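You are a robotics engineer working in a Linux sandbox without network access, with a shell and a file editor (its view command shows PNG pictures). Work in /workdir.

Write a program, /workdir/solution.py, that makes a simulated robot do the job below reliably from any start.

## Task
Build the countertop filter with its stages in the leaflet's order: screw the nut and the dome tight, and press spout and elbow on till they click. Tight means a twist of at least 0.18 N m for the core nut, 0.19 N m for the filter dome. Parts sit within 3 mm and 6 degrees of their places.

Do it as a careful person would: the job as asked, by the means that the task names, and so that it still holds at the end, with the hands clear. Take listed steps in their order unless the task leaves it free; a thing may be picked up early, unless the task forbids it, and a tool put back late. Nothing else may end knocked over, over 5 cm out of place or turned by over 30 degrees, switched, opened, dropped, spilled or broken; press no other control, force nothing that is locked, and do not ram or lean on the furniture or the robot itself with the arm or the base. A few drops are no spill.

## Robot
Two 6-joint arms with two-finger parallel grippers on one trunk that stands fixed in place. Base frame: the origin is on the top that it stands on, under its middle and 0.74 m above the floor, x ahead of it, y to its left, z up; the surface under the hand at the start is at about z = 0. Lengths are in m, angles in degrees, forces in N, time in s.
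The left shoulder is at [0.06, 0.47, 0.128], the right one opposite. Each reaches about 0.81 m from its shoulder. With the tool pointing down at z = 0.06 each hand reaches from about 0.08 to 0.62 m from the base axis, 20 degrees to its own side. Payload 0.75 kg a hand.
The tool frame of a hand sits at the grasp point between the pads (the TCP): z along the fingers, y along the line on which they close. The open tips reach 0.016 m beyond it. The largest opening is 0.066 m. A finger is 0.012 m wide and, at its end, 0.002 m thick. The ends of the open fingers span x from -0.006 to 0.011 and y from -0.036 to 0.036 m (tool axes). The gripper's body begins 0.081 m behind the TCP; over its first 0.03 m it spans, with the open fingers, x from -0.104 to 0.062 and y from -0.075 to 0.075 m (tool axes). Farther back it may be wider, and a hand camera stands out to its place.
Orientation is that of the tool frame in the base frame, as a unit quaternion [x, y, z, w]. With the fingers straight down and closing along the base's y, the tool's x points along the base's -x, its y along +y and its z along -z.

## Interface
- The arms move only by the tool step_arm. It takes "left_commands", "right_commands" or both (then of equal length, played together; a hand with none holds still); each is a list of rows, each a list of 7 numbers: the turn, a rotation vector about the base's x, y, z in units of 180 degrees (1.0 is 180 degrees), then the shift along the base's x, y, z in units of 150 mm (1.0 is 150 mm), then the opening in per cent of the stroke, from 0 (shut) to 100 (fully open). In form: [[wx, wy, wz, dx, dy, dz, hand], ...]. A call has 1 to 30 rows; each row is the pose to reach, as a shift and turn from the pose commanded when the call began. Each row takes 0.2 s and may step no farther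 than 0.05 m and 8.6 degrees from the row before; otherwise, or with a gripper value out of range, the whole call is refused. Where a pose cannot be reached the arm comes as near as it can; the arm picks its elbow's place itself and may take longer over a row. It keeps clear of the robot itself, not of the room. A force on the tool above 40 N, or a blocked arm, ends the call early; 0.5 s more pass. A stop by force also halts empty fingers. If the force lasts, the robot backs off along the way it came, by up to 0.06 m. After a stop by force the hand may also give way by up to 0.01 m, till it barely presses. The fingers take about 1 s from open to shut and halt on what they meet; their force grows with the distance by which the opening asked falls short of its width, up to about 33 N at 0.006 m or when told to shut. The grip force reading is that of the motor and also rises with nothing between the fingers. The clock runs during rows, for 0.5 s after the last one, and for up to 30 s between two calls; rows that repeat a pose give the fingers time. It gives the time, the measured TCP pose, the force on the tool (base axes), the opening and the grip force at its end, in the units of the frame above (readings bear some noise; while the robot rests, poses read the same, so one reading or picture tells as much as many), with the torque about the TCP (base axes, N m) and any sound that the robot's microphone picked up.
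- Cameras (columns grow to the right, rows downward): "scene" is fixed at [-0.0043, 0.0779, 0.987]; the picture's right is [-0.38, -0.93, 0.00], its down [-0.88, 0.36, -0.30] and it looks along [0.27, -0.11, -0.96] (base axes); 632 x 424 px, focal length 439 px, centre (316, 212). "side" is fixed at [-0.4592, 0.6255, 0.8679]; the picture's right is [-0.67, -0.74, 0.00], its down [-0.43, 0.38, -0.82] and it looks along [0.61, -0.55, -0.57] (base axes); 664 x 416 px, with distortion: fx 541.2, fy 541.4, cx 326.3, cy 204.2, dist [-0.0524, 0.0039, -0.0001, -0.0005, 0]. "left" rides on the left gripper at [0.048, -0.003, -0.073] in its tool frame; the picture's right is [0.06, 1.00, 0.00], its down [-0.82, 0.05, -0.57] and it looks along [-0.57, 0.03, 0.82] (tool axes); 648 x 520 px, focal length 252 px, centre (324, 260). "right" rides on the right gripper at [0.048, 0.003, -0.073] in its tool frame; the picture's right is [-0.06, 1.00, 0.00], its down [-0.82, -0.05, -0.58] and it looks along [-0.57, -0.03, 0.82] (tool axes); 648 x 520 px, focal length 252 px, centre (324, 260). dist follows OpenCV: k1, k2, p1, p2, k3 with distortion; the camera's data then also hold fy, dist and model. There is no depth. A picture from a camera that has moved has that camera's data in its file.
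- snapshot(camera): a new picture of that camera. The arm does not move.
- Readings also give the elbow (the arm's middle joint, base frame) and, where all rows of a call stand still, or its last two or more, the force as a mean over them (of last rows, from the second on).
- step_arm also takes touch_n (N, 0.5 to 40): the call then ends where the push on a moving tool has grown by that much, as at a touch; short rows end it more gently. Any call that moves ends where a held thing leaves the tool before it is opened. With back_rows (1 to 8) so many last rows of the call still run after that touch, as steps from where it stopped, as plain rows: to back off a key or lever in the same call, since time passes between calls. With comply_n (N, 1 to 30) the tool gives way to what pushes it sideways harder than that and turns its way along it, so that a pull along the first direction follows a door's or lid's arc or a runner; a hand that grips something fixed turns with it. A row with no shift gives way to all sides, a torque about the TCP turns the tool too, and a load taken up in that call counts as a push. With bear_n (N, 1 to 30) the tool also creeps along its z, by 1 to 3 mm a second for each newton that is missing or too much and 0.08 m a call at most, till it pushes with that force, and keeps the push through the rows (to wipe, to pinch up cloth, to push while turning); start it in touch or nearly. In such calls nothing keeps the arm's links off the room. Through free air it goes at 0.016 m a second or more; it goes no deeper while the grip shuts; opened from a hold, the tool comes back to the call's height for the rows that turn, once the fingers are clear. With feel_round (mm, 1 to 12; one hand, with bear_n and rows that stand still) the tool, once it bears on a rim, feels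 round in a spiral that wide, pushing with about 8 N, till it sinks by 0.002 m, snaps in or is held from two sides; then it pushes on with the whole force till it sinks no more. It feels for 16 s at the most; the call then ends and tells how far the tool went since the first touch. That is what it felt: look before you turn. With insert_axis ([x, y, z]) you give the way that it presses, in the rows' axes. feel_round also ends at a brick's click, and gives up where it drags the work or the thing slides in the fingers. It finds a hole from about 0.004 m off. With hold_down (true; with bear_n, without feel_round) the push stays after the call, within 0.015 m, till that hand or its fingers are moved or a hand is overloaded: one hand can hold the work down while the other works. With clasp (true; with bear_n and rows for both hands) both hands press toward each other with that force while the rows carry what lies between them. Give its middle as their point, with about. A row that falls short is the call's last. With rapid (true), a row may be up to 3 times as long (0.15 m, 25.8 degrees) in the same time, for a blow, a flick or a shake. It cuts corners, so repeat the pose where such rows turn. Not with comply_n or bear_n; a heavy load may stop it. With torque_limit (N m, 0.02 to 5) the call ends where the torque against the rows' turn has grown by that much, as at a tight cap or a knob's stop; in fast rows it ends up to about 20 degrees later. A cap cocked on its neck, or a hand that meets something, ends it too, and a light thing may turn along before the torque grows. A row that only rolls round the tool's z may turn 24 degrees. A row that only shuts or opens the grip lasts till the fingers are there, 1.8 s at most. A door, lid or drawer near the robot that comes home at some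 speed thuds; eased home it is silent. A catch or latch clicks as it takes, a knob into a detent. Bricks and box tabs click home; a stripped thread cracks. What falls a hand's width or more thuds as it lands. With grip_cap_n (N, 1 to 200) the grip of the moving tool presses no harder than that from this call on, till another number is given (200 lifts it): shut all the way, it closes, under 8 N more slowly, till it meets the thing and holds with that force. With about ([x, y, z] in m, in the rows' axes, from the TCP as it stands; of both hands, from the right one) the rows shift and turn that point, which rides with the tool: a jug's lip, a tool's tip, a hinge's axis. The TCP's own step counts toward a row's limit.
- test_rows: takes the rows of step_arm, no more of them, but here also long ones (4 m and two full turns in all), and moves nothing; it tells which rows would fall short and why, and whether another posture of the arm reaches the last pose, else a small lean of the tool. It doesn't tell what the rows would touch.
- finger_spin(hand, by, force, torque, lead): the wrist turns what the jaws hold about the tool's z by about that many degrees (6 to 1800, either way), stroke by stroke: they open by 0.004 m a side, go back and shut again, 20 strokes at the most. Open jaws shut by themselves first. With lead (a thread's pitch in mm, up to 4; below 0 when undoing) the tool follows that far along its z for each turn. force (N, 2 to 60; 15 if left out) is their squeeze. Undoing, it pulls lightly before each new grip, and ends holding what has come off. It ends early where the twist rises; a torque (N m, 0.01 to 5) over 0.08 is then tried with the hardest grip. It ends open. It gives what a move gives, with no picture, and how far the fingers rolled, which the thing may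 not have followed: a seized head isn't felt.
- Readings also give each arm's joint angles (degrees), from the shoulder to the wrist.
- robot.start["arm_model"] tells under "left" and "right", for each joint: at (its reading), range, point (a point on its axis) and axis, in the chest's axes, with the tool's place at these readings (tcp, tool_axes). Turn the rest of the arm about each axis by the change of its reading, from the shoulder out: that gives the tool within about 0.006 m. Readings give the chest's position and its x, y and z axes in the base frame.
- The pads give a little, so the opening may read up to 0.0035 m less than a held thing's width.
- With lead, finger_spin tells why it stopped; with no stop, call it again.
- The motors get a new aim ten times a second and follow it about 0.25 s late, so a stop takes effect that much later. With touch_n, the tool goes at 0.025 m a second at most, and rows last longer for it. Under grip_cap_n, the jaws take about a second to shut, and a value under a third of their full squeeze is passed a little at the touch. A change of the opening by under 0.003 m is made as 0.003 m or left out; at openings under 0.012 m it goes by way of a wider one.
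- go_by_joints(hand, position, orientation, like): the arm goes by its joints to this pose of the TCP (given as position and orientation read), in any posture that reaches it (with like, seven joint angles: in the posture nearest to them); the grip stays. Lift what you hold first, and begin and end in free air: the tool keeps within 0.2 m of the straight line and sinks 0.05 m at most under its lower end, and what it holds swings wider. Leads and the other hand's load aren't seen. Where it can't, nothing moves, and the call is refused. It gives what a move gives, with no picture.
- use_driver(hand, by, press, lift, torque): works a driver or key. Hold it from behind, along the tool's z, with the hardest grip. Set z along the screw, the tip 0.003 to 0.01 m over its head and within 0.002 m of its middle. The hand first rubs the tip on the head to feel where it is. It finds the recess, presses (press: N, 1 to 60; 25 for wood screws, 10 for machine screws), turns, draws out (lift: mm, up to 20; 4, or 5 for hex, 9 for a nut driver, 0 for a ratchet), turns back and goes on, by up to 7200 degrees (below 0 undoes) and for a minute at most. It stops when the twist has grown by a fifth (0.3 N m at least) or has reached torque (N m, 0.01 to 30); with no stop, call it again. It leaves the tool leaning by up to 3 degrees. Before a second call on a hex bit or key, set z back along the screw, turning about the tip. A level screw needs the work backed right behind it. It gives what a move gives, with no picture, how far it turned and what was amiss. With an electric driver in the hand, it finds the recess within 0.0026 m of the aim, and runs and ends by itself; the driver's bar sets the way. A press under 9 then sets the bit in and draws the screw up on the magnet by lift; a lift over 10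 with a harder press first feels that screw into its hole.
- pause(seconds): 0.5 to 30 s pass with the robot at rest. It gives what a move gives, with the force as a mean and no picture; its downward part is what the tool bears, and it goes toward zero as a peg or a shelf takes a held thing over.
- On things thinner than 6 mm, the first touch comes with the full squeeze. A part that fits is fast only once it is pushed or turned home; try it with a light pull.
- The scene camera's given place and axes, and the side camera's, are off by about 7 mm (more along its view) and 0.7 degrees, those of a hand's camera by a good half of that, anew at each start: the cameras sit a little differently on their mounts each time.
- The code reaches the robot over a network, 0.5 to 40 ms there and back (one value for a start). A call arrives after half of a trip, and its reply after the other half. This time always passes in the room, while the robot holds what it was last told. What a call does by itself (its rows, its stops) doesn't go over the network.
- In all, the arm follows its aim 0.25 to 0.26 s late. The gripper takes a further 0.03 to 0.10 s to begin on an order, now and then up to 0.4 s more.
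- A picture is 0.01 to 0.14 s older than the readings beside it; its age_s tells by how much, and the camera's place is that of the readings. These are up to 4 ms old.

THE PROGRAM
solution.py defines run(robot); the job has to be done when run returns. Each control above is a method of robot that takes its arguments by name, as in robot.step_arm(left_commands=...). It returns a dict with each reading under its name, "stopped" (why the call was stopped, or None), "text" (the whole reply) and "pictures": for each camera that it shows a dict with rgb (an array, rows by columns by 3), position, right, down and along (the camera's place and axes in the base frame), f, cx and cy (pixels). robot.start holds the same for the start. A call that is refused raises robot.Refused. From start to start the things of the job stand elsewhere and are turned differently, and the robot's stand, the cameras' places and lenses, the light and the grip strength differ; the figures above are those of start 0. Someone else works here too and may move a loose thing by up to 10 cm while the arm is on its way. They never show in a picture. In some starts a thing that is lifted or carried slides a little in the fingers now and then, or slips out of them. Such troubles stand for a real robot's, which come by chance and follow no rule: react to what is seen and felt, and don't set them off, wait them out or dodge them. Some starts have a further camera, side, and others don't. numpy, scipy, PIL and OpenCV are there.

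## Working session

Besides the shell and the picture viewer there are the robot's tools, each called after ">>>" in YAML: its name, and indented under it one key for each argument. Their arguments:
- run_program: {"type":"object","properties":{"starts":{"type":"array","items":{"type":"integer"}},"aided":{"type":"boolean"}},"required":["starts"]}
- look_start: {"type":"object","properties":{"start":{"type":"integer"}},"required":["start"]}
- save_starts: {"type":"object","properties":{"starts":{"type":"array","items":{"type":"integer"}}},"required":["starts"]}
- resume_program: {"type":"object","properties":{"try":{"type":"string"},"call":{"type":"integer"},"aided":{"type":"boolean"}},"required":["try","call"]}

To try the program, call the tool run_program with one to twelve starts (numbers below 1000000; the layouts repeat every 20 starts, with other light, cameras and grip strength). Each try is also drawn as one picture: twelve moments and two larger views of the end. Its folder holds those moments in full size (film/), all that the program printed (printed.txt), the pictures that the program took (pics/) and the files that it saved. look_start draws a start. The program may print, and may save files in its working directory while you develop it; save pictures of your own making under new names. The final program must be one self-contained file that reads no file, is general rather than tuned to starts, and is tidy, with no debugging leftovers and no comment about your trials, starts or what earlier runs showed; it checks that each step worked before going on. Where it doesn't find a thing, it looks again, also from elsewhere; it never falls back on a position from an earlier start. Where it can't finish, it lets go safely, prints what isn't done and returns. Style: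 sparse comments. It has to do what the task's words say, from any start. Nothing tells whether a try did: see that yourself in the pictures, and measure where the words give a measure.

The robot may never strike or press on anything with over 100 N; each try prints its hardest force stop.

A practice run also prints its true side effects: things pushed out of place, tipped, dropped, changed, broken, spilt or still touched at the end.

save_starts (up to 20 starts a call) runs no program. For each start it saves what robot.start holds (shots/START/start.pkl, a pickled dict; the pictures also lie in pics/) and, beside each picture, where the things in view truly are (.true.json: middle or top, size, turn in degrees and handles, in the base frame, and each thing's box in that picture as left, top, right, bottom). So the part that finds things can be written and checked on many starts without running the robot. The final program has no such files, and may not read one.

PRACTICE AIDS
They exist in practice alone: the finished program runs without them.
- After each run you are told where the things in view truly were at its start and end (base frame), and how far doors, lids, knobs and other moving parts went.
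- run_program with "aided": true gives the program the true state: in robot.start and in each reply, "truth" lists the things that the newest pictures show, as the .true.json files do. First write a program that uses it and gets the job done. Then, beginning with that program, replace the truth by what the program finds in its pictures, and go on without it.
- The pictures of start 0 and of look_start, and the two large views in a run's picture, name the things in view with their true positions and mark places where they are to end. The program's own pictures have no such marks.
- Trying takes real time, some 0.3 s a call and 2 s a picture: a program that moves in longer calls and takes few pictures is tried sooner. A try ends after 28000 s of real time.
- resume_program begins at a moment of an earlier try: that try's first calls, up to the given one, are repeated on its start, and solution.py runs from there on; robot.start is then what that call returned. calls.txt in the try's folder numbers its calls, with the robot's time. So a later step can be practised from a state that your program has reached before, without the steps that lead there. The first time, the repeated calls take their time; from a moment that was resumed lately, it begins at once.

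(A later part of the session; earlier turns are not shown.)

```bash
cd /workdir; cat src/5_parts.py src/6_job.py
```

```text
class Part:
    """A part of the filter, in a frame at the middle of its underside.

    seat: its place on the base. bulk: cylinders that enclose it. width: between the fingers.
    grasps: tool poses in its frame, by lean and yaw. entry: the top of what it goes over.
    rests: the height at which it lies on the tray. top: what shows of it once it is on.
    pitch: that of its thread. turning: the hand's height on it for screwing.
    tube: a frame with z along the tube by which it is held.
    """

    def __init__(self, name, shape, seat, bulk, width, grasps, entry=STUD_TOP, rests=0.004, squeeze=20,
                 top=None, pitch=0.0, turning=0.0, tube=np.eye(4)):
        self.name, self.shape, self.seat, self.bulk, self.width = name, shape, frame(seat), bulk, width
        self.grasps, self.penalty = grasps, np.zeros(grasps.shape[:-2])
        self.entry, self.rests, self.squeeze = entry, rests, squeeze
        self.top, self.pitch, self.turning, self.tube = top or shape, pitch, turning, tube
        self.round, self.level = not seat[:2].any(), seat[2]
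        self.points = np.concatenate([centre + radius * spokes(unit(b - a), 8) for a, b, radius in bulk
                                      for centre in np.linspace(a, b, 2 + int(np.linalg.norm(b - a) / 0.02))])
        self.height = self.points[:, 2].max()

    def allow(self, grasps, penalty):
        """Adds grasps for when the best ones are out of reach."""
        self.grasps, self.penalty = np.r_[self.grasps, grasps], np.r_[self.penalty, np.full(grasps.shape[:-2], penalty)]
        return self


# In the tool frame: the middle of the pads, and the fingers' lowest corner when the hand leans.
PAD, TIP = np.array([0.0025, 0, 0.009]), np.array([0.008, 0, 0.016])
ALL_ROUND = np.arange(0, 360, 10.0)


def grasps(hold, leans, yaws=ALL_ROUND, pad=PAD):
    return pointing(hold, np.array(yaws, float), np.array(leans, float)[:, None]) @ frame(-pad)


def disc(name, shape, radius, height, level, hold, leans, other_leans, pad=PAD, **more):
    part = Part(name, shape, level * Z, [(ORIGIN, height * Z, radius)], 2 * radius,
                grasps(hold * Z, leans, pad=pad), **more)
    return part.allow(grasps(hold * Z, other_leans, pad=pad), 2.0)


SEAL = disc('core seal', washer_shape('red', 0.01885, 0.004), 0.01885, 0.004, BOSS_TOP, 0.0035, [38], [48],
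            rests=0.012, squeeze=200)
STAGES = [disc(f'{name} stage', stage_shape(colour), 0.022, 0.02, BOSS_TOP + 0.004 + 0.02 * k, 0.013, [35], [20, 50])
          for k, (name, colour) in enumerate([('sediment', 'white'), ('alloy', 'gold'), ('carbon', 'black'),
                                              ('mineral', 'pink'), ('stone', 'green')])]
PLATE = disc('pressure plate', washer_shape('grey', 0.0208, 0.008), 0.0208, 0.008, BOSS_TOP + 0.104,
             0.0085, [0, 10], [25, 40], rests=0.012)
NUT = disc('core nut', nut_shape(), 0.0142, 0.014, BOSS_TOP + 0.112, 0.0105, [0], [20, 35], pad=PAD * Z,
           pitch=0.00125, turning=0.021)
DOME = disc('filter dome', dome_shape(), 0.029, 0.163, SLAB_TOP, 0.152, [15, 20, 25, 30, 35], [5, 45],
            top=cap_shape(), pitch=0.003, turning=0.1665)


HOOK = hook_shape()


def spout_grasps(tools, gap_wanted):
    """Those that keep the hand clear of the hook, and the hook out of the camera's view of the sleeve."""
    tools = tools.reshape(-1, 4, 4)
    hand = transform(tools, np.r_[hand_points(0.012), hand_points(0.03)])
    sight = np.linspace(transform(tools, CAMERA), 0.02 * Z, 40, axis=1)
    return tools[(distance(hand, HOOK.solids) > gap_wanted) & (distance(sight, HOOK.solids) > 0.004)]


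# The spout's tube slips in the fingers when pushed hard, unless their tips bear on the sleeve.
BY_FOOT = spout_grasps(grasps(0.0365 * Z, [35, 40, 45, 50, 60], pad=TIP), 0.01)
SPOUT = Part('spout', foot_shape().add(HOOK), OUTLET + COLLAR_TOP * Z,
             [(ORIGIN, 0.034 * Z, 0.01), *foot_shape().add(HOOK).solids], 0.0094, BY_FOOT, NIPPLE_TOP,
             squeeze=200, top=foot_shape())
SPOUT.allow(spout_grasps(grasps(0.06 * Z, [30, 40, 50]), 0.006), 1.5)
SPOUT.allow(spout_grasps(grasps(0.08 * Z, [40, 50]), 0.004), 2.0)
SPOUT.allow(grasps(0.108 * Z, range(-10, 41, 10), [-90])[:, 0], 5.0)

# Held by its branch, the elbow can be reached in more ways, but it tips when pushed hard.
BRANCH = 0.024 * Z
BY_SLEEVE = grasps(BRANCH - 0.002 * X, [-50, -40, -35, -30, 40, 45, 50, 60], [0, 180]).reshape(-1, 4, 4)
BY_BRANCH = np.array([frame(BRANCH - 0.02 * X) @ turned(X, roll) @ grasps(ORIGIN, range(-40, 41, 10), [0, 180])
                      for roll in range(-45, 46, 15)]).reshape(-1, 4, 4)
ELBOW = Part('inlet elbow', elbow_shape(), INLET + COLLAR_TOP * Z,
             [(ORIGIN, 0.034 * Z, 0.01), (BRANCH, BRANCH - 0.028 * X, 0.01)], 0.0196, BY_SLEEVE, NIPPLE_TOP,
             squeeze=200, tube=frame(BRANCH) @ turned(Y, 90))
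ELBOW.allow(BY_BRANCH, 1.5)
ON_TOP = grasps(0.034 * Z, [15, 20, 25, 35], pad=TIP)
PARTS = [SEAL, *STAGES, PLATE, NUT, DOME, SPOUT, ELBOW]

BASE, SOCKET, SOCKETED = base_shape(), socket_shape(0.06), socket_shape(0.11).add(HOOK)
UPPER_SPOUT = Shape().add(HOOK).bar(np.arange(0.04, 0.11, 0.004)[:, None] * Z, 0.0046)
BASE_BULK = [(x * X, x * X + SLAB_TOP * Z, 0.06) for x in (-0.035, 0, 0.035)] + [
    (ORIGIN, BOSS_TOP * Z, 0.025), (ORIGIN, STUD_TOP * Z, 0.006),
    (OUTLET, OUTLET + NIPPLE_TOP * Z, 0.008), (INLET, INLET + NIPPLE_TOP * Z, 0.008)]
TRUNK = [(ORIGIN, 0.05 * Z, 0.05), (ORIGIN, Z, 0.03)]
PEDESTAL = [(ORIGIN, 0.2 * Z, 0.115)]


BACK_OFF = 0.045


def levelled(pose):
    return upright(pose[:3, 3], heading(pose[:, 0]))


def mask(view, solids):
    for a, b, radius in solids:
        view.cover(np.concatenate([end + radius * spokes(unit(b - a), 16) for end in (a, b)]))


class Bench:
    """What is where on the table, and how the arms get about among it.

    places: the loose parts' poses. mounted: those of the parts on the base, in its frame.
    built: the parts that are finished. grasp: the held part's pose in the tool frame; taken: as it was before the
    fine corrections, which would add up where the picture tells little.
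    """

    def __init__(self, robot):
        self.robot = robot
        self.arms = {side: Arm(robot, side) for side in ('left', 'right')}
        self.base, self.places, self.mounted, self.built = None, {}, {}, []
        self.held, self.grasp, self.taken, self.taken_from, self.firm = None, None, None, None, False
        self.fixtures = TRUNK + [solid for arm in self.arms.values()
                                 for solid in placed(PEDESTAL, frame(arm.shoulder * FLAT))]
        self.far, self.shunned = None, []

    def where(self, part):
        return self.base @ self.mounted[part] if part in self.mounted else self.places[part]

    def obstacles(self, without=None):
        solids = list(self.fixtures)
        if self.base is not None:
            solids += placed(BASE_BULK, self.base)
        for part in (*self.places, *self.mounted):
            if part is not without:
                solids += placed(part.bulk, self.where(part))
        return solids

    def clearance(self, tools, points, without=None):
        """How far points on the hand keep from things, the table, the wall and the leaflet that leans behind."""
        points = transform(tools, points)
        height = points[..., 2]
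        behind = np.maximum((self.far or 0.45) + 0.4 * height - points[..., 0], height - 0.28)
        room = np.min([behind, height, points[..., 1] - WALL], axis=0)
        return np.minimum(distance(points, self.obstacles(without)), room.min(-1))

    def forearm_room(self, arm, joints):
        things = distance(arm.forearm(joints), self.obstacles()[len(self.fixtures):]) - 0.055
        return np.minimum(things, arm.elbow_room(joints) + 0.005)

    def cost(self, arm, tools, opening=FULL_OPENING, without=None, lift=0.0):
        """How awkward tool poses are; with lift, also coming down to them from so high and backing off again."""
        joints, room = arm.solve(tools)
        poses = [tools]
        if lift:
            poses += [raised(tools, lift), tools @ frame(-min(BACK_OFF, lift) * Z)]
            room = np.min([room] + [arm.solve(pose, joints)[1] for pose in poses[1:]], axis=0)
        cost = np.abs(joints[..., 3]) / 60 + np.abs(joints[..., 5]) / 200 + np.maximum(25 - room, 0) / 10
        for pose in self.shunned:
            apart = np.linalg.norm(gap(tools, pose).reshape(*cost.shape, 2, 3), axis=-1)
            cost += 3 * (apart < (0.35, 0.08)).all(-1)
        cost[(room < 2) | (self.forearm_room(arm, joints) < 0.005)] = np.inf
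        for pose, wanted in zip(poses, (0.012, 0.025, 0.02)) if (room >= 2).any() else ():
            clear = self.clearance(pose[room >= 2], hand_points(opening), without)
            cost[room >= 2] += 100 * np.maximum(wanted - clear, 0) + 1000 * np.maximum(-clear, 0)
        return cost

    def ways(self, arm, tool):
        """Paths that rise, swing over and go down to a pose."""
        start = arm.tool
        low, high = sorted((start[2, 3], tool[2, 3]))
        levels = low + np.arange(0, 0.28, 0.03)
        if self.held:
            levels = levels[np.argsort(abs(levels - high))]
        for level, slant in itertools.product(levels, (0, 1)):
            legs = []
            for end, seed in ((start, arm.joints), (tool, None)):
                rise = max(level - end[2, 3], 0) * (Z - slant * end[:3, 2] * FLAT / max(-end[2, 2], 0.5))
                legs.append(arm.solve(frame(np.linspace(ORIGIN, rise, 2 + int(np.linalg.norm(rise) / 0.03))) @ end, seed))
            (up, room_up), (down, room_down) = legs
            if min(room_up.min(), room_down.min()) > min(room_up[0], 0) - 0.5:
                path = np.r_[up[1:], arm.swing_path(up[-1], down[-1]), down[-2::-1]]
                yield path[np.r_[np.abs(np.diff(path, axis=0)).max(1) > 1e-3, True]]

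    def detour(self, arm, tool, margin, most):
        """A path round things, found by growing a tree of random moves from either end."""
        def free(a, b):
            return margin(np.linspace(a, b, 2 * len(arm.swing_path(a, b)) + 2)[1:], most) > 0

        random, trees = np.random.default_rng(len(self.shunned)), ([[arm.joints]], [[arm.solve(tool)[0]]])
        for k in range(500 if most > 0.02 else 2000):
            own, other = trees[k % 2], trees[1 - k % 2]
            branch = own[int(len(own) * random.random() ** 0.5)]
            change = random.normal(size=6) * spread(14, 60) * random.uniform(0.2, 1)
            joints, room = arm.solve(nudge(arm.tool_at(branch[-1]), change), branch[-1])
            if room > 1 and joints[2] > min(branch[-1][2], 20) and free(branch[-1], joints):
                own.append(branch + [joints])
                nearest = other[random.integers(len(other))]
                if free(joints, nearest[-1]):
                    corners = (own[-1] + nearest[::-1])[::-1 if k % 2 else 1]
                    break
        else:
            return None
        path, here = [], 0
        while here < len(corners) - 1:
            there = next(k for k in range(len(corners) - 1, here, -1) if k == here + 1 or free(corners[here], corners[k]))
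            path += [*arm.swing_path(corners[here], corners[there]), corners[there]]
            here = there

    def travel(self, arm, tool):
        """Goes to a pose by a way that keeps the arm and what it holds clear of things."""
        points = hand_points(max(arm.width, arm.opening))
        if self.held:
            points = np.r_[points, transform(self.grasp, self.held.points)]
        ends = np.array([arm.tool, tool])
        at_ends, cramped = self.clearance(ends, points), min(self.forearm_room(arm, arm.joints) - 0.002, 0)

        def margin(path, most=0.025):
            tools = arm.tool_at(path)
            away = np.linalg.norm(tools[:, None, :3, 3] - ends[:, :3, 3], axis=2)
            wanted = np.minimum(most, (at_ends - 0.004 + 0.15 * away).min(1))
            return min((self.clearance(tools, points) - wanted).min(), self.forearm_room(arm, path).min() - cramped)

        path = next((path for path in self.ways(arm, tool) if margin(path) > 0), None)
        for most in (0.025, 0.012):
            if path is None:
                log('   detour', most)  #D
                path = self.detour(arm, tool, margin, most)
        log('travel', arm.side, 1000 * tool[:3, 3], 'margin %.1f' % (1000 * margin(path) if path is not None else -99), 1000 * at_ends, None if path is None else len(path))  #D
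        if stopped := 'no clear way' if path is None else arm.follow(path):
            self.shunned.append(tool)
            raise Trouble(f'the {arm.side} arm did not get there: {stopped}')

    def park(self, arm):
        tool = pointing(arm.shoulder + [0.14, -0.01 * np.sign(arm.shoulder[1]), 0.16], 0, 0)
        if np.linalg.norm(gap(arm.tool, tool)[3:]) > 0.03:
            self.travel(arm, tool)

    def look_at(self, arm, target, side, lean, reach, roll=0, past=()):
        """Takes a picture of a target from about so many degrees to the side, and past these cylinders."""
        aside, steeper = np.mgrid[-60:61:15, 0:31:10].reshape(2, -1)
        tools = pointing(ORIGIN, heading(target - arm.shoulder) + side + aside, lean - steeper) @ turned(Z, roll)
        sight = arm.mount[:3, 3] + reach * rotate(arm.mount, unit(np.array([0, -0.42, 1])))
        tools = frame(target - rotate(tools, sight)) @ tools
        cost = self.cost(arm, tools) + np.abs(aside) / 30 + steeper / 15
        if past:
            lines = np.linspace(transform(tools, CAMERA), target - 0.06 * Z, 30, axis=1)
            cost += 100 * np.maximum(0.025 - distance(lines, past), 0)
        if cost.min() > 10:
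            raise Trouble(f'the {arm.side} arm finds no place to look from')
        self.travel(arm, tools[cost.argmin()])
        return arm.look()
```

```bash
cd /workdir; cat src/7_sight.py
```

```text
def squared(tube):
    """A tube lies true between the pads, however it was taken."""
    axis = tube[:3, 2]
    tube = frame(PAD, rotation(np.cross(axis, unit(axis * (X + Z))))) @ frame(-PAD) @ tube
    return frame(-transform(tube, (PAD - tube[:3, 3]) @ tube[:3, 2] * Z)[1] * Y) @ tube


# The ways in which the spout may be turned and lean while it is loose.
LEANS = np.concatenate([1.5 * ring * spokes(Z, max(6 * ring, 1)) for ring in range(4)])
STANCES = (turned(Z, np.arange(0, 360, 2.0))[:, None] @ turned(LEANS, 1.0)).reshape(-1, 4, 4)


def fit_spout(seen, shape, stances):
    """The pose that fits all views best, and its lead over others in which the hook points elsewhere."""
    results = []
    for stance in stances:
        fits = [Fit(view, shape, foot @ stance, spread((1, 1, 2), 1), foot @ stance) for view, foot in seen]
        hooks = [Fit(view, HOOK, fit.pose, spread(0.05, 0.05), fit.pose) for (view, _), fit in zip(seen, fits)]
        whole, hook = (np.mean([fit.quality * fit.count for fit in some]) for some in (fits, hooks))
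        yaws = wrap(heading(np.array([fit.pose[:, 0] for fit in fits])) - heading(fits[-1].pose[:, 0]))
        merit = whole / 165 + hook / len(HOOK.edges) / 2 - yaws.std() / 50
        results.append((merit, hook / len(HOOK.edges), fits[-1].pose @ turned(Z, yaws.mean())))
        results[-1] += (fits,)  #D
    merit, hook, pose = max(results, key=lambda result: result[0])[:3]
    fits = max(results, key=lambda result: result[0])[3]  #D
    rival = max((other[0] for other in results if angle(other[2][:3, 0], pose[:3, 0]) > 3.5), default=0)
    note('spot spout', seen[-1][0], fits[-1], 'hook %.2f lead %.2f' % (hook, merit - rival), heading(np.array([f.pose[:, 0] for f in fits])))  #D
    return pose if hook > 0.55 else None, merit - rival


class Scene(Bench):
    """Finds things in the pictures."""

    def assembly(self):
        shape = Shape().add(BASE)
        for part in self.built:
            shape.add(part.shape, part.seat)
        return shape

    def survey(self):
        """Finds the base and the loose parts with the scene camera."""
        for arm in self.arms.values():
            self.park(arm)
        view = View(self.robot.snapshot(camera='scene')['pictures']['scene'])
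        low, high = np.array([0.08, -0.55]), np.array([0.55, 0.55])
        if self.base is None:
            guesses = [pose for _, pose in scan(view, BASE, low, high, 0, ALL_ROUND, 0.005, 1)]
        else:
            centre, yaws = self.base[:2, 3], heading(self.base[:, 0]) + np.arange(-60, 61, 10)
            guesses = [self.base] + [pose for shape in (BASE, self.assembly())
                                     for _, pose in scan(view, shape, centre - 0.13, centre + 0.13, 0, yaws, 0.005, 1)]
        fits = [refine(view, self.assembly(), guess, spread((0.1, 0.1, 4), (3, 3, 0.1))) for guess in guesses]
        if not fits:
            raise Trouble('the base is not to be seen')
        self.base = levelled(max(fits, key=lambda fit: fit.quality).pose)
        log('base', 1000 * self.base[:3, 3], heading(self.base[:, 0]), [round(float(f.quality), 2) for f in fits])  #D
        mask(view, placed(BASE_BULK, self.base))
        for part in self.mounted:
            mask(view, placed(part.bulk, self.where(part)))
        for part in (DOME, *STAGES, ELBOW, SEAL, NUT, PLATE):
            if part not in self.mounted and part is not self.held:
                yaws = [0] if part.round else np.arange(0, 360, 45)
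                for score, pose in scan(view, part.shape, low, high, part.rests, yaws, 0.003, 1):
                    self.places[part] = pose
                    mask(view, placed(part.bulk, pose))
                    log(part.name, 1000 * pose[:2, 3], float(score))  #D
        self.far = self.far or max(pose[0, 3] for pose in self.places.values()) + 0.07

    def calibrate(self, arm):
        arm.opening = FULL_OPENING
        arm.find_mount()
        shape, place, sightings = self.assembly(), self.base[:3, 3], []
        for side, lean, reach, roll in ((0, 15, 0.31, 0), (0, 15, 0.29, 60), (0, 15, 0.29, -60), (45, 30, 0.26, 20),
                                        (-45, 30, 0.26, -20), (0, 45, 0.22, 0), (0, 25, 0.25, 0)):
            try:
                view = self.look_at(arm, place + 0.03 * Z, side, lean, reach, roll)
            except Trouble as trouble:
                log(trouble)  #D
                continue
            rough = spread((3, 3, 5), (20, 20, 8)) if len(sightings) < 3 else spread(1.2, 5)
            fit = refine(view, shape, self.base, rough, 4000, 3)
            note('base', view, fit)  #D
            if fit.quality > 0.5:
                sightings.append((view, fit))
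                self.base, misfits = arm.calibrate(sightings, place)
        if len(sightings) < 4 or misfits.max() > 16:
            raise Trouble(f'the {arm.side} camera does not show the base where it should be')
        arm.calibrated = True

    def see_base(self, view, level=0.0):
        """Measures the base, so that its axis is truest at this height."""
        shape, near = self.assembly(), spread((0.3, 0.3, 1.5), (3, 3, 1))
        if self.held is DOME and (glimpse := Fit(view, shape, self.base, near, self.base)).count <= FEW_EDGES:
            if glimpse.quality < 0.5:  # Held by a leaning hand, the dome hides the little that is in view.
                log('   base hidden', glimpse.quality)  #D
                return
        fit = locate(view, shape, self.base, near, spread((0.3, 0.3, 12), (8, 8, 1)))
        note('base', view, fit, 'moved', 1000 * gap(self.base, fit.pose)[3:])  #D
        if fit.quality < 0.42:
            raise Trouble('the base is not where it was')
        self.base = raised(levelled(fit.pose @ frame(level * Z)), -level)

    def see_held(self, arm, view):
        """Measures how the part sits in the fingers, and leaves it out of the picture."""
        part, place, masked = self.held, view.place, view.free
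        if part.round:
            pad, shape, grasp = frame(PAD), part.shape, self.grasp
            near, far = spread(3, 2), spread(12, 5)
        else:
            shape, grasp = part.top, self.taken
            pad = frame(PAD) @ turned(Y, heading((grasp @ part.tube)[[2, 0], 2]))
            roll, slide = (0.01, 3) if part is SPOUT else (0.5 if self.firm else 2.5, 1.2)
            near, far = spread((0.4, 2, roll), (0.8, 0.3, slide)), spread((0.4, 10, 2 * roll), (2.5, 0.3, 2.7 * slide))
        view.free = masked if part is SPOUT else view.bare
        view.place, shape = inverse(pad) @ arm.mount, Shape(shape.roughness).add(shape, inverse(pad) @ grasp)
        fit = locate(view, shape, np.eye(4), near, far, 2 if part.round else 1)
        note('held', view, fit, 'turned', np.degrees(gap(np.eye(4), fit.pose)[:3]))  #D
        if fit.quality < 0.45:
            raise Trouble(f'the {part.name} is not to be seen in the hand')
        self.grasp = pad @ fit.pose @ inverse(pad) @ grasp
        if np.abs(gap(np.eye(4), fit.pose) / near).max() > 4:
            self.taken = self.grasp
        view.place, view.free = place, masked
        mask(view, placed(part.bulk, arm.tool @ self.grasp))

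    def see_seated(self, view, part, least=0.5):
        """Measures the base, and the part on it; returns how far that is above its seat."""
        whole = view.free.copy()
        mask(view, placed(part.bulk, self.where(part)))
        self.see_base(view)
        view.free, guess = whole, self.where(part)
        if part.round:
            guess = raised(self.base @ part.seat, self.mounted[part][2, 3] - part.level)
        tilt, yaw = 0.02 if part.pitch else 5 if part is SEAL else 1.5, 4 if part is ELBOW else 0.01
        if part is SPOUT:
            fit, least = refine(view, part.top, guess, spread((1.5, 1.5, 0.01), (0.7, 0.7, 1.2))), least - 0.1
        else:
            near = spread((tilt, tilt, yaw), (1.5, 1.5, 3))
            fit = locate(view, part.top, guess, near, 3 * near)
        off = gap(self.base @ part.seat, fit.pose)
        note('seated', view, fit, 'off', 1000 * off[3:], np.degrees(off[:3]))  #D
        if fit.quality < least or fit.colour < 0.12 or np.linalg.norm(off[3:5]) > 0.008 or off[5] < -0.006:
            raise Trouble(f'the {part.name} is not to be seen on the base')
        self.mounted[part] = inverse(self.base) @ fit.pose
        return off[5]

    def seek(self, arm, part):
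        """Looks, from several sides, whether a part that has left the hand is on its seat or over it."""
        heights = np.arange(0, part.entry + 0.002 - part.level, 0.002)[:, None] * Z
        self.mounted.pop(part, None)
        for side in (0, 50, -50):
            try:
                middle = transform(self.base @ part.seat, part.height / 2 * Z)
                view = self.look_at(arm, middle, side, 25, 0.27 + part.height / 4)
                poses = frame(heights) @ part.seat
                self.mounted[part] = poses[match(view, part.top, self.base @ poses, 0.002).argmax()]
                self.see_seated(view, part, 0.6)
                self.places.pop(part, None)
                return
            except Trouble as trouble:
                log('   seek:', trouble)  #D
                self.mounted.pop(part, None)

    def spot(self, view, part, reach):
        """Looks for a loose part within reach of where it was. Returns whether it is there."""
        centre, yaws = self.places[part][:2, 3], [0] if part.round else np.arange(0, 360, 15)
        for _, pose in scan(view, part.shape, centre - reach, centre + reach, part.rests, yaws, 0.003, 2):
            fit = refine(view, part.shape, pose, spread((0.5, 0.5, 0.01 if part.round else 8), (3, 3, 2)))
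            note('spot ' + part.name, view, fit)  #D
            if fit.quality > 0.5 and fit.colour > (0.1 if part is ELBOW else 0.25):
                self.places[part] = levelled(fit.pose)
                return True
        return False

    def spot_foot(self, view, foot):
        """Where the spout's foot is: on the base, or in a socket near this place."""
        if SPOUT in self.mounted:
            self.see_base(view)
            return transform(self.base, SPOUT.seat[:3, 3] + 0.001 * Z)
        for _, pose in scan(view, SOCKET, foot[:2] - 0.16, foot[:2] + 0.16, SPOUT.rests, [0], 0.003, 3):
            if (fit := refine(view, SOCKET, pose, spread((0.3, 0.3, 0.01), (3, 3, 1)))).quality > 0.6:
                return fit.pose[:3, 3]
        raise Trouble('the spout is not to be seen')

    def see_spout(self, arm):
        """Looks from several sides, till the pictures together leave no doubt about the way the hook points.

        The spout is too thin for the scene camera. Loose, it stands among the parts that go on last.
        """
        if SPOUT in (*self.places, *self.mounted):
            foot = self.where(SPOUT)[:3, 3]
        else:
            near = [pose for part, pose in self.places.items() if part in (PLATE, NUT, DOME, ELBOW)]
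            foot = np.mean(near or [self.taken_from], axis=0)[:3, 3]
        dome = placed(DOME.bulk, self.where(DOME)) if DOME in (*self.places, *self.mounted) else ()
        shape = SPOUT.shape if SPOUT in self.mounted else SOCKETED
        seen, scores, pose = [], 0, None
        for side, lean in ((-20, 25), (20, 25), (-50, 30), (50, 30), (0, 10), (0, 40)):
            try:
                view = self.look_at(arm, foot + 0.11 * Z, side, lean, 0.26, past=dome)
                foot = self.spot_foot(view, foot)
            except Trouble as trouble:
                log('   see spout:', trouble)  #D
                continue
            seen.append((view, frame(foot)))
            scores += match(view, UPPER_SPOUT, frame(foot) @ STANCES, 0.002, 120)
            if len(seen) > 1:
                pose, lead = fit_spout(seen, shape, STANCES[np.argsort(-scores)[:30]])
                if pose is not None and lead > (0.2 if SPOUT in self.mounted else 0.12) - 0.03 * len(seen):
                    break
        if pose is None:
            raise Trouble('the spout is not to be seen')
        if SPOUT in self.mounted:
            self.mounted[SPOUT] = inverse(self.base) @ pose
        else:
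            self.places[SPOUT] = pose

    def inspect(self, arm, part):
        """Looks over the part and its neighbours before the hand goes down among them."""
        if part not in self.places:
            raise Trouble(f'the {part.name} is not to be seen')
        arm.opening = FULL_OPENING
        target = self.places[part][:3, 3]
        view = self.look_at(arm, target + part.height / 3 * Z, 0, 15, 0.27 + part.height / 4)
        for other, pose in list(self.places.items()):
            shown = view.free[view.index(view.project(pose[:3, 3] + other.height / 3 * Z))]
            if other is not SPOUT and (other is part or shown and np.linalg.norm(pose[:3, 3] - target) < 0.2):
                if not (self.spot(view, other, 0.018) or self.spot(view, other, 0.13)) and other is part:
                    raise Trouble(f'the {part.name} is not where it was')
```

```bash
cd /workdir; cat src/8_work.py
```

```text
SHOULDER = 0.148

# Where the arm cannot put a plug on the right way round, it may put it on turned by so much, at this cost.
ASKEW, ASKEW_COST = np.array([0, 20, -20, 40, -40]), np.array([0, 4, 4, 5, 5])

# Where a seat may truly be, about the place at which it is seen.
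SPOTS = 0.0005 * np.mgrid[-7:8, -7:8, 0:1].reshape(3, -1).T


def bell(offsets, width):
    return np.exp(-0.5 * (offsets ** 2).sum(-1) / width ** 2)


class Handling(Scene):
    """Takes parts up and brings them to the base."""

    def cost_at_seat(self, arm, part, holds):
        return self.cost(arm, self.base @ part.seat @ holds, part.width + 0.01, part, part.entry + 0.015 - part.level)

    def plan(self, arm, part):
        """The grasp that suits both the part's place and its seat."""
        holds = part.grasps
        if self.places[part][2, 3] < 0.008:
            holds = frame(np.maximum(0.0005 - transform(holds, TIP)[..., 2:], 0) * Z) @ holds
        cost = self.cost(arm, self.places[part] @ holds, part.width + 0.02, part, 0.05) + part.penalty
        if part.round:
            cost += self.cost_at_seat(arm, part, holds).min(1, keepdims=True)
        else:
            cost += (self.cost_at_seat(arm, part, turned(Z, ASKEW) @ holds[:, None]) + ASKEW_COST).min(1)
        log('plan', part.name, np.array(np.unravel_index(cost.argmin(), cost.shape)), part.penalty.flat[cost.argmin()], cost.min())  #D
        if cost.min() > 20:
            raise Trouble(f'there is no room to grasp the {part.name}')
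        self.firm = not part.penalty.flat[cost.argmin()]
        return holds.reshape(-1, 4, 4)[cost.argmin()]

    def pick(self, arm, part):
        self.inspect(arm, part)
        if part is SPOUT:
            self.see_spout(arm)
        shape, sigma = SOCKETED if part is SPOUT else part.shape, spread((1, 1, 4 if part is ELBOW else 0.01), 3)
        for _ in range(4):
            guess, hold = self.places[part], self.plan(arm, part)
            arm.opening = min(part.width + 0.022, FULL_OPENING)
            hover = max(0.022, part.height + 0.008 - transform(hold, TIP)[2])
            self.travel(arm, guess @ (hold @ frame(-0.05 * Z) if part is SPOUT else raised(hold, hover)))
            view = arm.look()
            fit = locate(view, shape, guess, sigma, 3 * sigma)
            note(part.name, view, fit, 'moved', 1000 * gap(guess, fit.pose)[3:])  #D
            if fit.quality < 0.55:
                raise Trouble(f'the {part.name} is not where it was')
            self.places[part] = fit.pose if part is SPOUT else levelled(fit.pose)
            if np.linalg.norm(gap(guess, fit.pose)[3:]) < 0.006:
                break
        if part is not SPOUT:
            arm.settle(self.places[part] @ raised(hold, hover - 0.008), 0.001, 0.004)
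        self.taken_from = self.places[part]
        self.close_on(arm, part, hold)
        arm.move(raised(arm.tool, 0.045 if part is SPOUT else 0.025), 0.01, rest=0)
        if part is SPOUT:
            self.fixtures += placed(SOCKET.solids, self.taken_from)

    def close_on(self, arm, part, hold):
        goal = self.where(part) @ hold
        self.shunned.append(goal)
        if part is SPOUT:
            arm.settle(goal @ frame(-0.04 * Z), 0.0015, 0.004)
            arm.move(goal @ frame(-0.006 * Z), 0.012)
        if arm.lower(goal, 6) > 0.004:
            raise Trouble(f'the fingers are held up above the {part.name}')
        arm.settle(goal, 0.001, 0.002, 1)
        arm.grip(0, part.squeeze)
        if part is SPOUT and arm.width > part.width + 0.003:
            arm.grip(part.width + 0.02)
            arm.move(raised(arm.tool, 0.003), 0.002)
            arm.grip(0, part.squeeze)
        log('gripped', 1000 * arm.width, arm.reply[arm.side + '_gripper_force'])  #D
        if not self.grips(arm, part):
            raise Trouble(f'the fingers did not close on the {part.name}')
        self.held, self.grasp = part, inverse(arm.tool) @ self.where(part)
        if not part.round:
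            self.taken = self.grasp = squared(self.grasp @ part.tube) @ inverse(part.tube)
        self.shunned.pop()
        (self.mounted if part in self.mounted else self.places).pop(part)

    def grips(self, arm, part):
        return arm.opening == 0 and -0.005 < arm.width - part.width < 0.003

    def over(self, level, yaw=0.0):
        """The tool pose that holds the part over its seat at this height, turned by yaw."""
        return raised(self.base @ self.held.seat @ self.hold(yaw), level - self.held.level)

    def hold(self, yaw):
        """The tool's pose at the seat. For a round part, yaw is that of the hand in the room."""
        tool = inverse(self.grasp)
        return turned(Z, yaw - (facing(tool) + heading(self.base[:, 0]) if self.held.round else 0)) @ tool

    def misplaced(self, arm):
        """How far the held part is beside its seat's axis, how high it is above the base, and how much it leans."""
        pose = inverse(self.base) @ arm.tool @ self.grasp
        return np.linalg.norm(pose[:2, 3] - self.held.seat[:2, 3]), pose[2, 3], angle(pose[:3, 2], Z)

    def see_both(self, arm):
        if not self.grips(arm, self.held):
            raise Trouble(f'the {self.held.name} has slipped out of the fingers')
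        view = arm.look()
        self.see_held(arm, view)
        self.see_base(view, self.misplaced(arm)[1])
        log('   misplaced', np.array(self.misplaced(arm)) * [1000, 1000, 1])  #D

    def centre(self, arm, level, yaw, within):
        for _ in range(4):
            arm.settle(self.over(level, yaw), min(within, 0.0008), 0.002)
            self.see_both(arm)
            aside, _, lean = self.misplaced(arm)
            if aside < within and lean < 1.5:
                break

    def approach(self, arm, within):
        """Brings the held part just above what it goes over. Returns the yaw at which it does so."""
        part = self.held
        yaws, extra = (ALL_ROUND, 0) if part.round else (ASKEW, ASKEW_COST)
        yaw = yaws[(self.cost_at_seat(arm, part, self.hold(yaws)) + extra).argmin()]
        tool = self.over(part.entry + 0.015, yaw)
        away = rotate(tool, arm.mount[:3, 3]) if part.round else rotate(self.base, part.seat[:3, 3])
        shares = np.array([1, 0.7, 0.4, 0])
        tools = frame(np.outer(shares, (0.05 if part is DOME else 0.02) * unit(away * FLAT))) @ tool
        self.travel(arm, tools[(self.cost(arm, tools, part.width, part) - 2 * shares).argmin()])
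        self.see_both(arm)
        self.centre(arm, part.entry + 0.006, yaw, within)
        checkpoint(self, part.name + ' above', yaw=yaw)  #D
        return yaw

    def thread(self, arm, level, yaw, most, near=0.0035):
        """Lowers the held part to this height. Where it is held up, it is lifted and tried at the likeliest spot left."""
        part = self.held
        odds, shift = bell(SPOTS, 0.0007 + 0.005 * part.height), ORIGIN
        for tries in range(7):
            if (left := arm.lower(frame(shift) @ self.over(level, yaw), most + tries / 2, 0.004, near)) < near:
                self.base = frame(shift) @ self.base
                return
            missed = ((arm.touch @ self.grasp)[:3, 3] - transform(self.base, part.seat[:3, 3])) * FLAT
            odds *= 1 - 0.9 * bell(SPOTS - missed, 0.0008)
            shift = SPOTS[(bell(SPOTS[:, None] - SPOTS, 0.001) @ odds).argmax()]
            log('   missed', 1000 * missed[:2], 'next', 1000 * shift[:2])  #D
            arm.ease()
            arm.move(raised(arm.tool, 0.006), 0.003)
            if part is not DOME:  # The stages behind its glass would mislead the camera.
                self.see_both(arm)
            arm.settle(frame(shift) @ self.over(level + left + 0.006, yaw), 0.0008, 0.002)
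        raise Trouble(f'the {part.name} is held up above its seat')

    def release(self, arm, play=0.012):
        arm.ease()
        part, self.held = self.held, None
        self.mounted[part] = inverse(self.base) @ arm.tool @ self.grasp
        arm.grip(min(part.width + play, FULL_OPENING))

    def put_back(self, arm, insist=False):
        """Sets the held part down where it came from, unless the pin there keeps it from standing."""
        part, tool = self.held, self.taken_from @ inverse(self.grasp)
        self.travel(arm, raised(tool, 0.04))
        for _ in range(5):
            arm.settle(raised(tool, 0.032 if part is SPOUT else 0.022))
            down = arm.lower(raised(tool, -0.001), 4, 0.005) < 0.005
            arm.ease()
            if down:
                break
        if not (down or insist):
            return arm.move(raised(tool, 0.04), 0.01)
        self.held, self.places[part] = None, self.taken_from
        arm.grip(min(part.width + 0.02, FULL_OPENING))
        self.back_off(arm)

    def back_off(self, arm):
        """Draws the hand back along its fingers; at the end of its reach, less far or leaning."""
        for lean, share in itertools.product((0, -10, -20), (1, 0.8, 0.6)):
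            tool = arm.tool @ turned(Y, lean) @ frame(-share * BACK_OFF * Z)
            if arm.solve(tool, arm.joints)[1] > 0:
                return arm.move(tool, 0.015)

    def come_to(self, arms, part, holds, opening):
        """Brings the best placed arm in front of a part that is on the base. Returns it and its hold."""
        holds = holds.reshape(-1, 4, 4)
        poses = np.array([self.where(part), self.base @ part.seat])[:, None]
        costs = [self.cost(arm, poses @ holds, opening, part, BACK_OFF).max(0) for arm in arms]
        chosen, best = np.unravel_index(np.argmin(costs + np.arange(len(arms))[:, None]), np.shape(costs))
        log('come to', part.name, arms[chosen].side, np.min(costs, 1))  #D
        if costs[chosen][best] > 20:
            raise Trouble(f'there is no room to get at the {part.name}')
        arm = self.take_turn(arms[chosen])
        arm.opening = max(opening, 0.03)
        self.travel(arm, self.where(part) @ holds[best] @ frame(-BACK_OFF * Z))
        self.see_seated(arm.look(), part)
        return arm, holds[best]

    def take_turn(self, arm):
        """Gets the other arm out of the way, and this one ready."""
        self.park(next(other for other in self.arms.values() if other is not arm))
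        if not arm.calibrated:
            self.calibrate(arm)
        return arm

    def lift_off(self, arm):
        """Lifts a part well clear of the base. One that is nearly home, or would lift the base too, is left on it."""
        part, (aside, level, _) = self.held, self.misplaced(arm)
        if aside < 0.004 and level < (SHOULDER - 0.004 if part is SEAL else part.level + 0.007):
            self.release(arm, 0.02)
            self.back_off(arm)
        elif aside < 0.03 and level < part.entry + 0.03:
            tools = raised(arm.tool, part.entry - level + np.array([0.04, 0.03, 0.02, 0.012])[:, None])
            arm.move(tools[np.argmax(arm.solve(tools, arm.joints)[1] > 0)], 0.01)

    def withdraw(self):
        """Gets the hands clear after a step went wrong."""
        for arm in self.arms.values():
            arm.ease()
            if self.held and self.grips(arm, self.held):
                self.lift_off(arm)
                continue
            if self.held and arm.opening == 0:
                if self.misplaced(arm)[0] < 0.01:
                    self.mounted[self.held] = self.held.seat
                self.held = None
            if self.clearance(arm.tool, hand_points(arm.width)) < 0.02:
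                arm.grip(min(max(arm.width + 0.012, 0.03), FULL_OPENING))
                self.back_off(arm)
```

```bash
cd /workdir; cat src/9_job.py; cat exp/f4.py
```

```text
SNUG, TIGHT = 0.12, 0.26
STROKE = 165
ATTEMPTS = 6


class Job(Handling):
    """Each part is put on, and then made fast."""

    def slide_on(self, arm, part):
        yaw = self.approach(arm, 0.0012)
        self.thread(arm, max(SHOULDER - 0.008, part.level), yaw, 7)
        arm.lower(self.over(part.level - 0.0005, yaw), 12, 0.025)
        self.release(arm)
        self.back_off(arm)
        self.see_seated(arm.look(), part)

    def push_on(self, arm, part):
        """The seal is a snug fit. It tips in the fingers if it is pushed before it has entered."""
        yaw = self.approach(arm, 0.0012)
        self.centre(arm, SHOULDER + 0.006, yaw, 0.001)
        self.thread(arm, SHOULDER - 0.003, yaw, 3.5, 0.0016)
        entered = arm.lower(self.over(SHOULDER - 0.014, yaw), 17, 0.006) < 0.003
        entered &= not DEV.get('early')  #D
        if entered:
            arm.lower(self.over(part.level, yaw), 19, 0.018, 0.011)
        self.release(arm)
        self.back_off(arm)
        self.see_seated(arm.look(), part)

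    def press_down(self, arm, part):
        """Presses on a disc with a fingertip on either side of the core till it is seated.

        Pressed off its middle, it tips and jams, so the aim shifts towards the side that has stayed high.
        """
        yaw = facing(arm.tool)
        ahead, aim = rotate(turned(Z, yaw), X), -0.001
        lowest, stalls = np.inf, 0
        while (level := self.mounted[part][2, 3]) > part.level + 0.002:
            lowest, stalls = (level, 0) if level < lowest - 0.002 else (lowest, stalls + 1)
            if stalls > 3:
                raise Trouble(f'the {part.name} does not go down')
            aim = np.clip(aim - 0.006 * self.where(part)[:3, 2] @ ahead, -0.005, 0.003)
            tool = pointing(self.base[:3, 3] + aim * ahead, yaw, 38) @ frame(-TIP)
            log('   press', 1000 * level, 'lean %.1f' % np.degrees(self.where(part)[:3, 2] @ ahead), 'aim', 1000 * aim)  #D
            arm.settle(raised(tool, level + part.height + 0.009), 0.001)
            arm.grip(0.022)
            arm.lower(raised(tool, part.level + part.height - 0.004), 26 + 2 * stalls, 0.012, 0 if stalls else 0.0045)
            self.mounted[part] = frame((transform(arm.tool, TIP)[2] - self.base[2, 3] - part.height) * Z)
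            arm.ease()
            arm.opening = 0.05
            self.back_off(arm)
            self.see_seated(arm.look(), part)

    def set_nut(self, arm, part):
        self.thread(arm, part.level + 0.006, self.approach(arm, 0.001), 5)
        self.release(arm, 0.028)

    def set_dome(self, arm, part):
        yaw = self.approach(arm, 0.001)
        self.thread(arm, SHOULDER - 0.014, yaw, 6)
        arm.lower(self.over(BOSS_TOP + 0.008, yaw), 5, 0.016)
        self.thread(arm, part.level + 0.005, yaw, 6)
        self.release(arm)

    def on_axis(self, arm, part):
        """The pose in which the hand holds the nut or the dome, and rolls about its axis."""
        return pointing(self.where(part)[:3, 3] + part.turning * Z, facing(arm.tool), 0) @ frame(arm.offset * FLAT)

    def headroom(self, arm, part):
        """How far the hand can rise from there, up to where the fingers are well clear of the part."""
        rises = np.linspace(0, part.height + 0.026 - part.turning, 9)
        return rises[arm.solve(raised(self.on_axis(arm, part), rises[:, None]))[1] > 3].max(initial=-1)

    def rise(self, arm, part):
        arm.settle(raised(self.on_axis(arm, part), max(self.headroom(arm, part), 0)), 0.0015, 0.004, 1)

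    def straddle(self, arm, part):
        """Lowers the open fingers to either side of the part, and sees that they stay there when the arm relaxes."""
        for _ in range(3):
            self.rise(arm, part)
            goal = self.on_axis(arm, part)
            if arm.lower(goal, 7) < 0.004:
                arm.settle(goal, 0.001, 0.002, 0.8)
                arm.relax()
                if (np.abs(gap(arm.tool, goal)[3:]) < 0.003).all():
                    return
            log('   straddle again', 1000 * gap(arm.tool, goal)[3:])  #D
            arm.ease()
        raise Trouble(f'the fingers do not get round the {part.name}')

    def turn(self, arm, part, to, step, twist):
        """One stroke clockwise, pushing down so that the base stays put. Returns whether the twist stopped it."""
        opening = arm.opening
        self.straddle(arm, part)
        arm.grip(0)
        tell(arm, 'grip')  #D
        if not self.grips(arm, part):
            raise Trouble(f'the fingers did not close on the {part.name}')
        arm.move(arm.tool, push=12 if twist == TIGHT else 9)
        tell(arm, 'push')  #D
        stopped = arm.roll(to, step, torque_limit=twist)
        tell(arm, 'turned')  #D
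        arm.relax()
        arm.grip(opening)
        truly(self.robot, arm.side, part.name, 'filter base')  #D
        return 'torque' in (stopped or '')

    def tighten(self, arm, part):
        """Turns in long strokes till the part seats, then slowly up to the twist. The hand turns back above it."""
        if self.headroom(left := self.arms['left'], part) > self.headroom(arm, part):
            self.back_off(arm)
            arm, _ = self.come_to([left], part, part.grasps, min(part.width + 0.028, FULL_OPENING))
        snug = tight = False
        for _ in range(18):
            above = self.see_seated(arm.look(), part)
            self.rise(arm, part)
            snug, tight = snug and above < 0.002, tight and above < 0.002
            if tight or not snug or arm.spin > STROKE - 40:
                arm.relax()
                arm.roll(0 if tight or snug else -STROKE)
            if tight:
                return self.back_off(arm)
            if snug:
                checkpoint(self, part.name + ' snug')  #D
                snug = tight = self.turn(arm, part, arm.spin + 40, 2, TIGHT)
            else:
                snug = self.turn(arm, part, STROKE, 11.5 if above < part.pitch + 0.001 else 23, SNUG)
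        raise Trouble(f'the {part.name} does not get tight')

    def plug_on(self, arm, part):
        """The click locks a plug's turn, and the spout's hook is out of sight in the hand: it is left loose at first."""
        yaw = self.approach(arm, 0.001)
        self.thread(arm, part.level + 0.002, yaw, 4)
        grasp = self.grasp
        self.see_both(arm)
        truly(self.robot, arm.side, part.name, 'filter base')  #D
        _, level, lean = self.misplaced(arm)
        if level > part.level + 0.009 or lean > 18:
            raise Trouble(f'the {part.name} is not on its nipple')
        self.grasp = grasp
        self.set_plug(arm, part, part is ELBOW and self.firm and not yaw)

    def clicked(self):
        return any(arm.clicked for arm in self.arms.values())

    def set_plug(self, arm, part, press):
        if press and not self.clicked():
            arm.lower(self.over(part.level - 0.008), 32, 0.004, 0)
        self.release(arm, 0.02 if part is SPOUT else 0.012)
        self.mounted[part] = upright(part.seat[:3, 3], heading(self.mounted[part][:, 0]))
        self.back_off(arm)
        truly(self.robot, arm.side, part.name, 'filter base')  #D
        self.see_seated(arm.look(), part)
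        if self.clearance(arm.tool, hand_points(arm.width)) < 0.015:
            self.back_off(arm)

    def press_top(self, arms, part):
        """Presses with both fingertips, set apart so that the part doesn't turn under them."""
        arm, hold = self.come_to(arms, part, ON_TOP, 0.006)
        arm.grip(0.006)
        arm.settle(raised(self.where(part) @ hold, 0.006), 0.001)
        arm.lower(raised(self.base @ part.seat @ hold, -0.006), 32, 0.004, 0)
        arm.ease()
        arm.opening = 0.04
        self.back_off(arm)
        truly(self.robot, arm.side, part.name, 'filter base')  #D
        self.see_seated(arm.look(), part)
        return arm

    def press_home(self, arm, part):
        """Turns a loose plug the right way and presses it till it clicks, with either hand."""
        arms = [arm, self.arms['left']]
        for tries in range(4):
            if part is SPOUT:
                self.see_spout(arm)
            askew = abs(heading(self.mounted[part][:, 0]))
            log('askew', askew)  #D
            checkpoint(self, part.name + ' loose')  #D
            if self.clicked():
                if askew > 6:
                    print(f'The {part.name} has clicked, but is turned by {askew:.0f} degrees.')
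            elif part is ELBOW and askew < 2.5 + tries / 2:
                arm = self.press_top(arms, part)
            else:
                arm, hold = self.come_to(arms, part, BY_FOOT if part is SPOUT else part.grasps, part.width + 0.02)
                self.close_on(arm, part, hold)
                arm.settle(self.over(self.misplaced(arm)[1]), 0.001, 0.002)
                self.set_plug(arm, part, part is SPOUT and askew < 12)
            if self.clicked():
                return
        raise Trouble(f'the {part.name} does not click')

    def recover(self, arm, part, attempt):
        """Finds out where things are after a step went wrong."""
        self.withdraw()
        if self.held and attempt == 3 and part is not SPOUT:
            self.put_back(arm)
        self.survey()
        in_doubt = not self.held and (part in self.mounted or part.round and attempt > 2)
        if in_doubt and arm.calibrated and not self.clicked():
            self.seek(arm, part)

    def install(self, part):
        arm = self.arms['left' if part in (SEAL, *STAGES) else 'right']
        put_on, make_fast = {
            SEAL: (self.push_on, self.press_down), NUT: (self.set_nut, self.tighten), DOME: (self.set_dome, self.tighten),
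            SPOUT: (self.plug_on, self.press_home), ELBOW: (self.plug_on, self.press_home),
        }.get(part, (self.slide_on, self.press_down))
        self.shunned = []
        for hand in self.arms.values():
            hand.clicked = False
        for attempt in range(ATTEMPTS):
            try:
                if attempt:
                    self.recover(arm, part, attempt)
                self.take_turn(arm)
                if arm.side == 'right' and SPOUT not in (*self.places, *self.mounted, self.held):
                    self.see_spout(arm)
                if part not in self.mounted:
                    if not self.held:
                        checkpoint(self, part.name)  #D
                        self.pick(arm, part)
                    put_on(arm, part)
                elif part.round:
                    self.come_to([arm], part, part.grasps, min(part.width + 0.028, FULL_OPENING))
                make_fast(arm, part)
                self.mounted[part] = part.seat
                return self.built.append(part)
            except Trouble as trouble:
                log('TROUBLE', trouble)  #D
                reason = trouble
        raise reason

    def leave(self):
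        """Sets down what is still held, and takes both hands away."""
        for _ in range(2):
            try:
                if len(self.built) < len(PARTS):
                    self.withdraw()
                for arm in self.arms.values():
                    if self.held and self.grips(arm, self.held):
                        self.put_back(arm, insist=True)
                    self.park(arm)
                return
            except Trouble as trouble:
                print(f'While taking the hands away: {trouble}.')


def run(robot):
    job = Job(robot)
    try:
        job.survey()
        for part in PARTS:
            job.install(part)
    except Trouble as trouble:
        print('Not done:', ', '.join(part.name for part in PARTS if part not in job.built), f'({trouble}).')
    job.leave()
def truly(*a): pass
_run0 = run
def run(robot):
    try: _run0(robot)
    except Exception:
        import traceback; log(traceback.format_exc()); print('CRASH', traceback.format_exc(limit=-1)[-300:])
```

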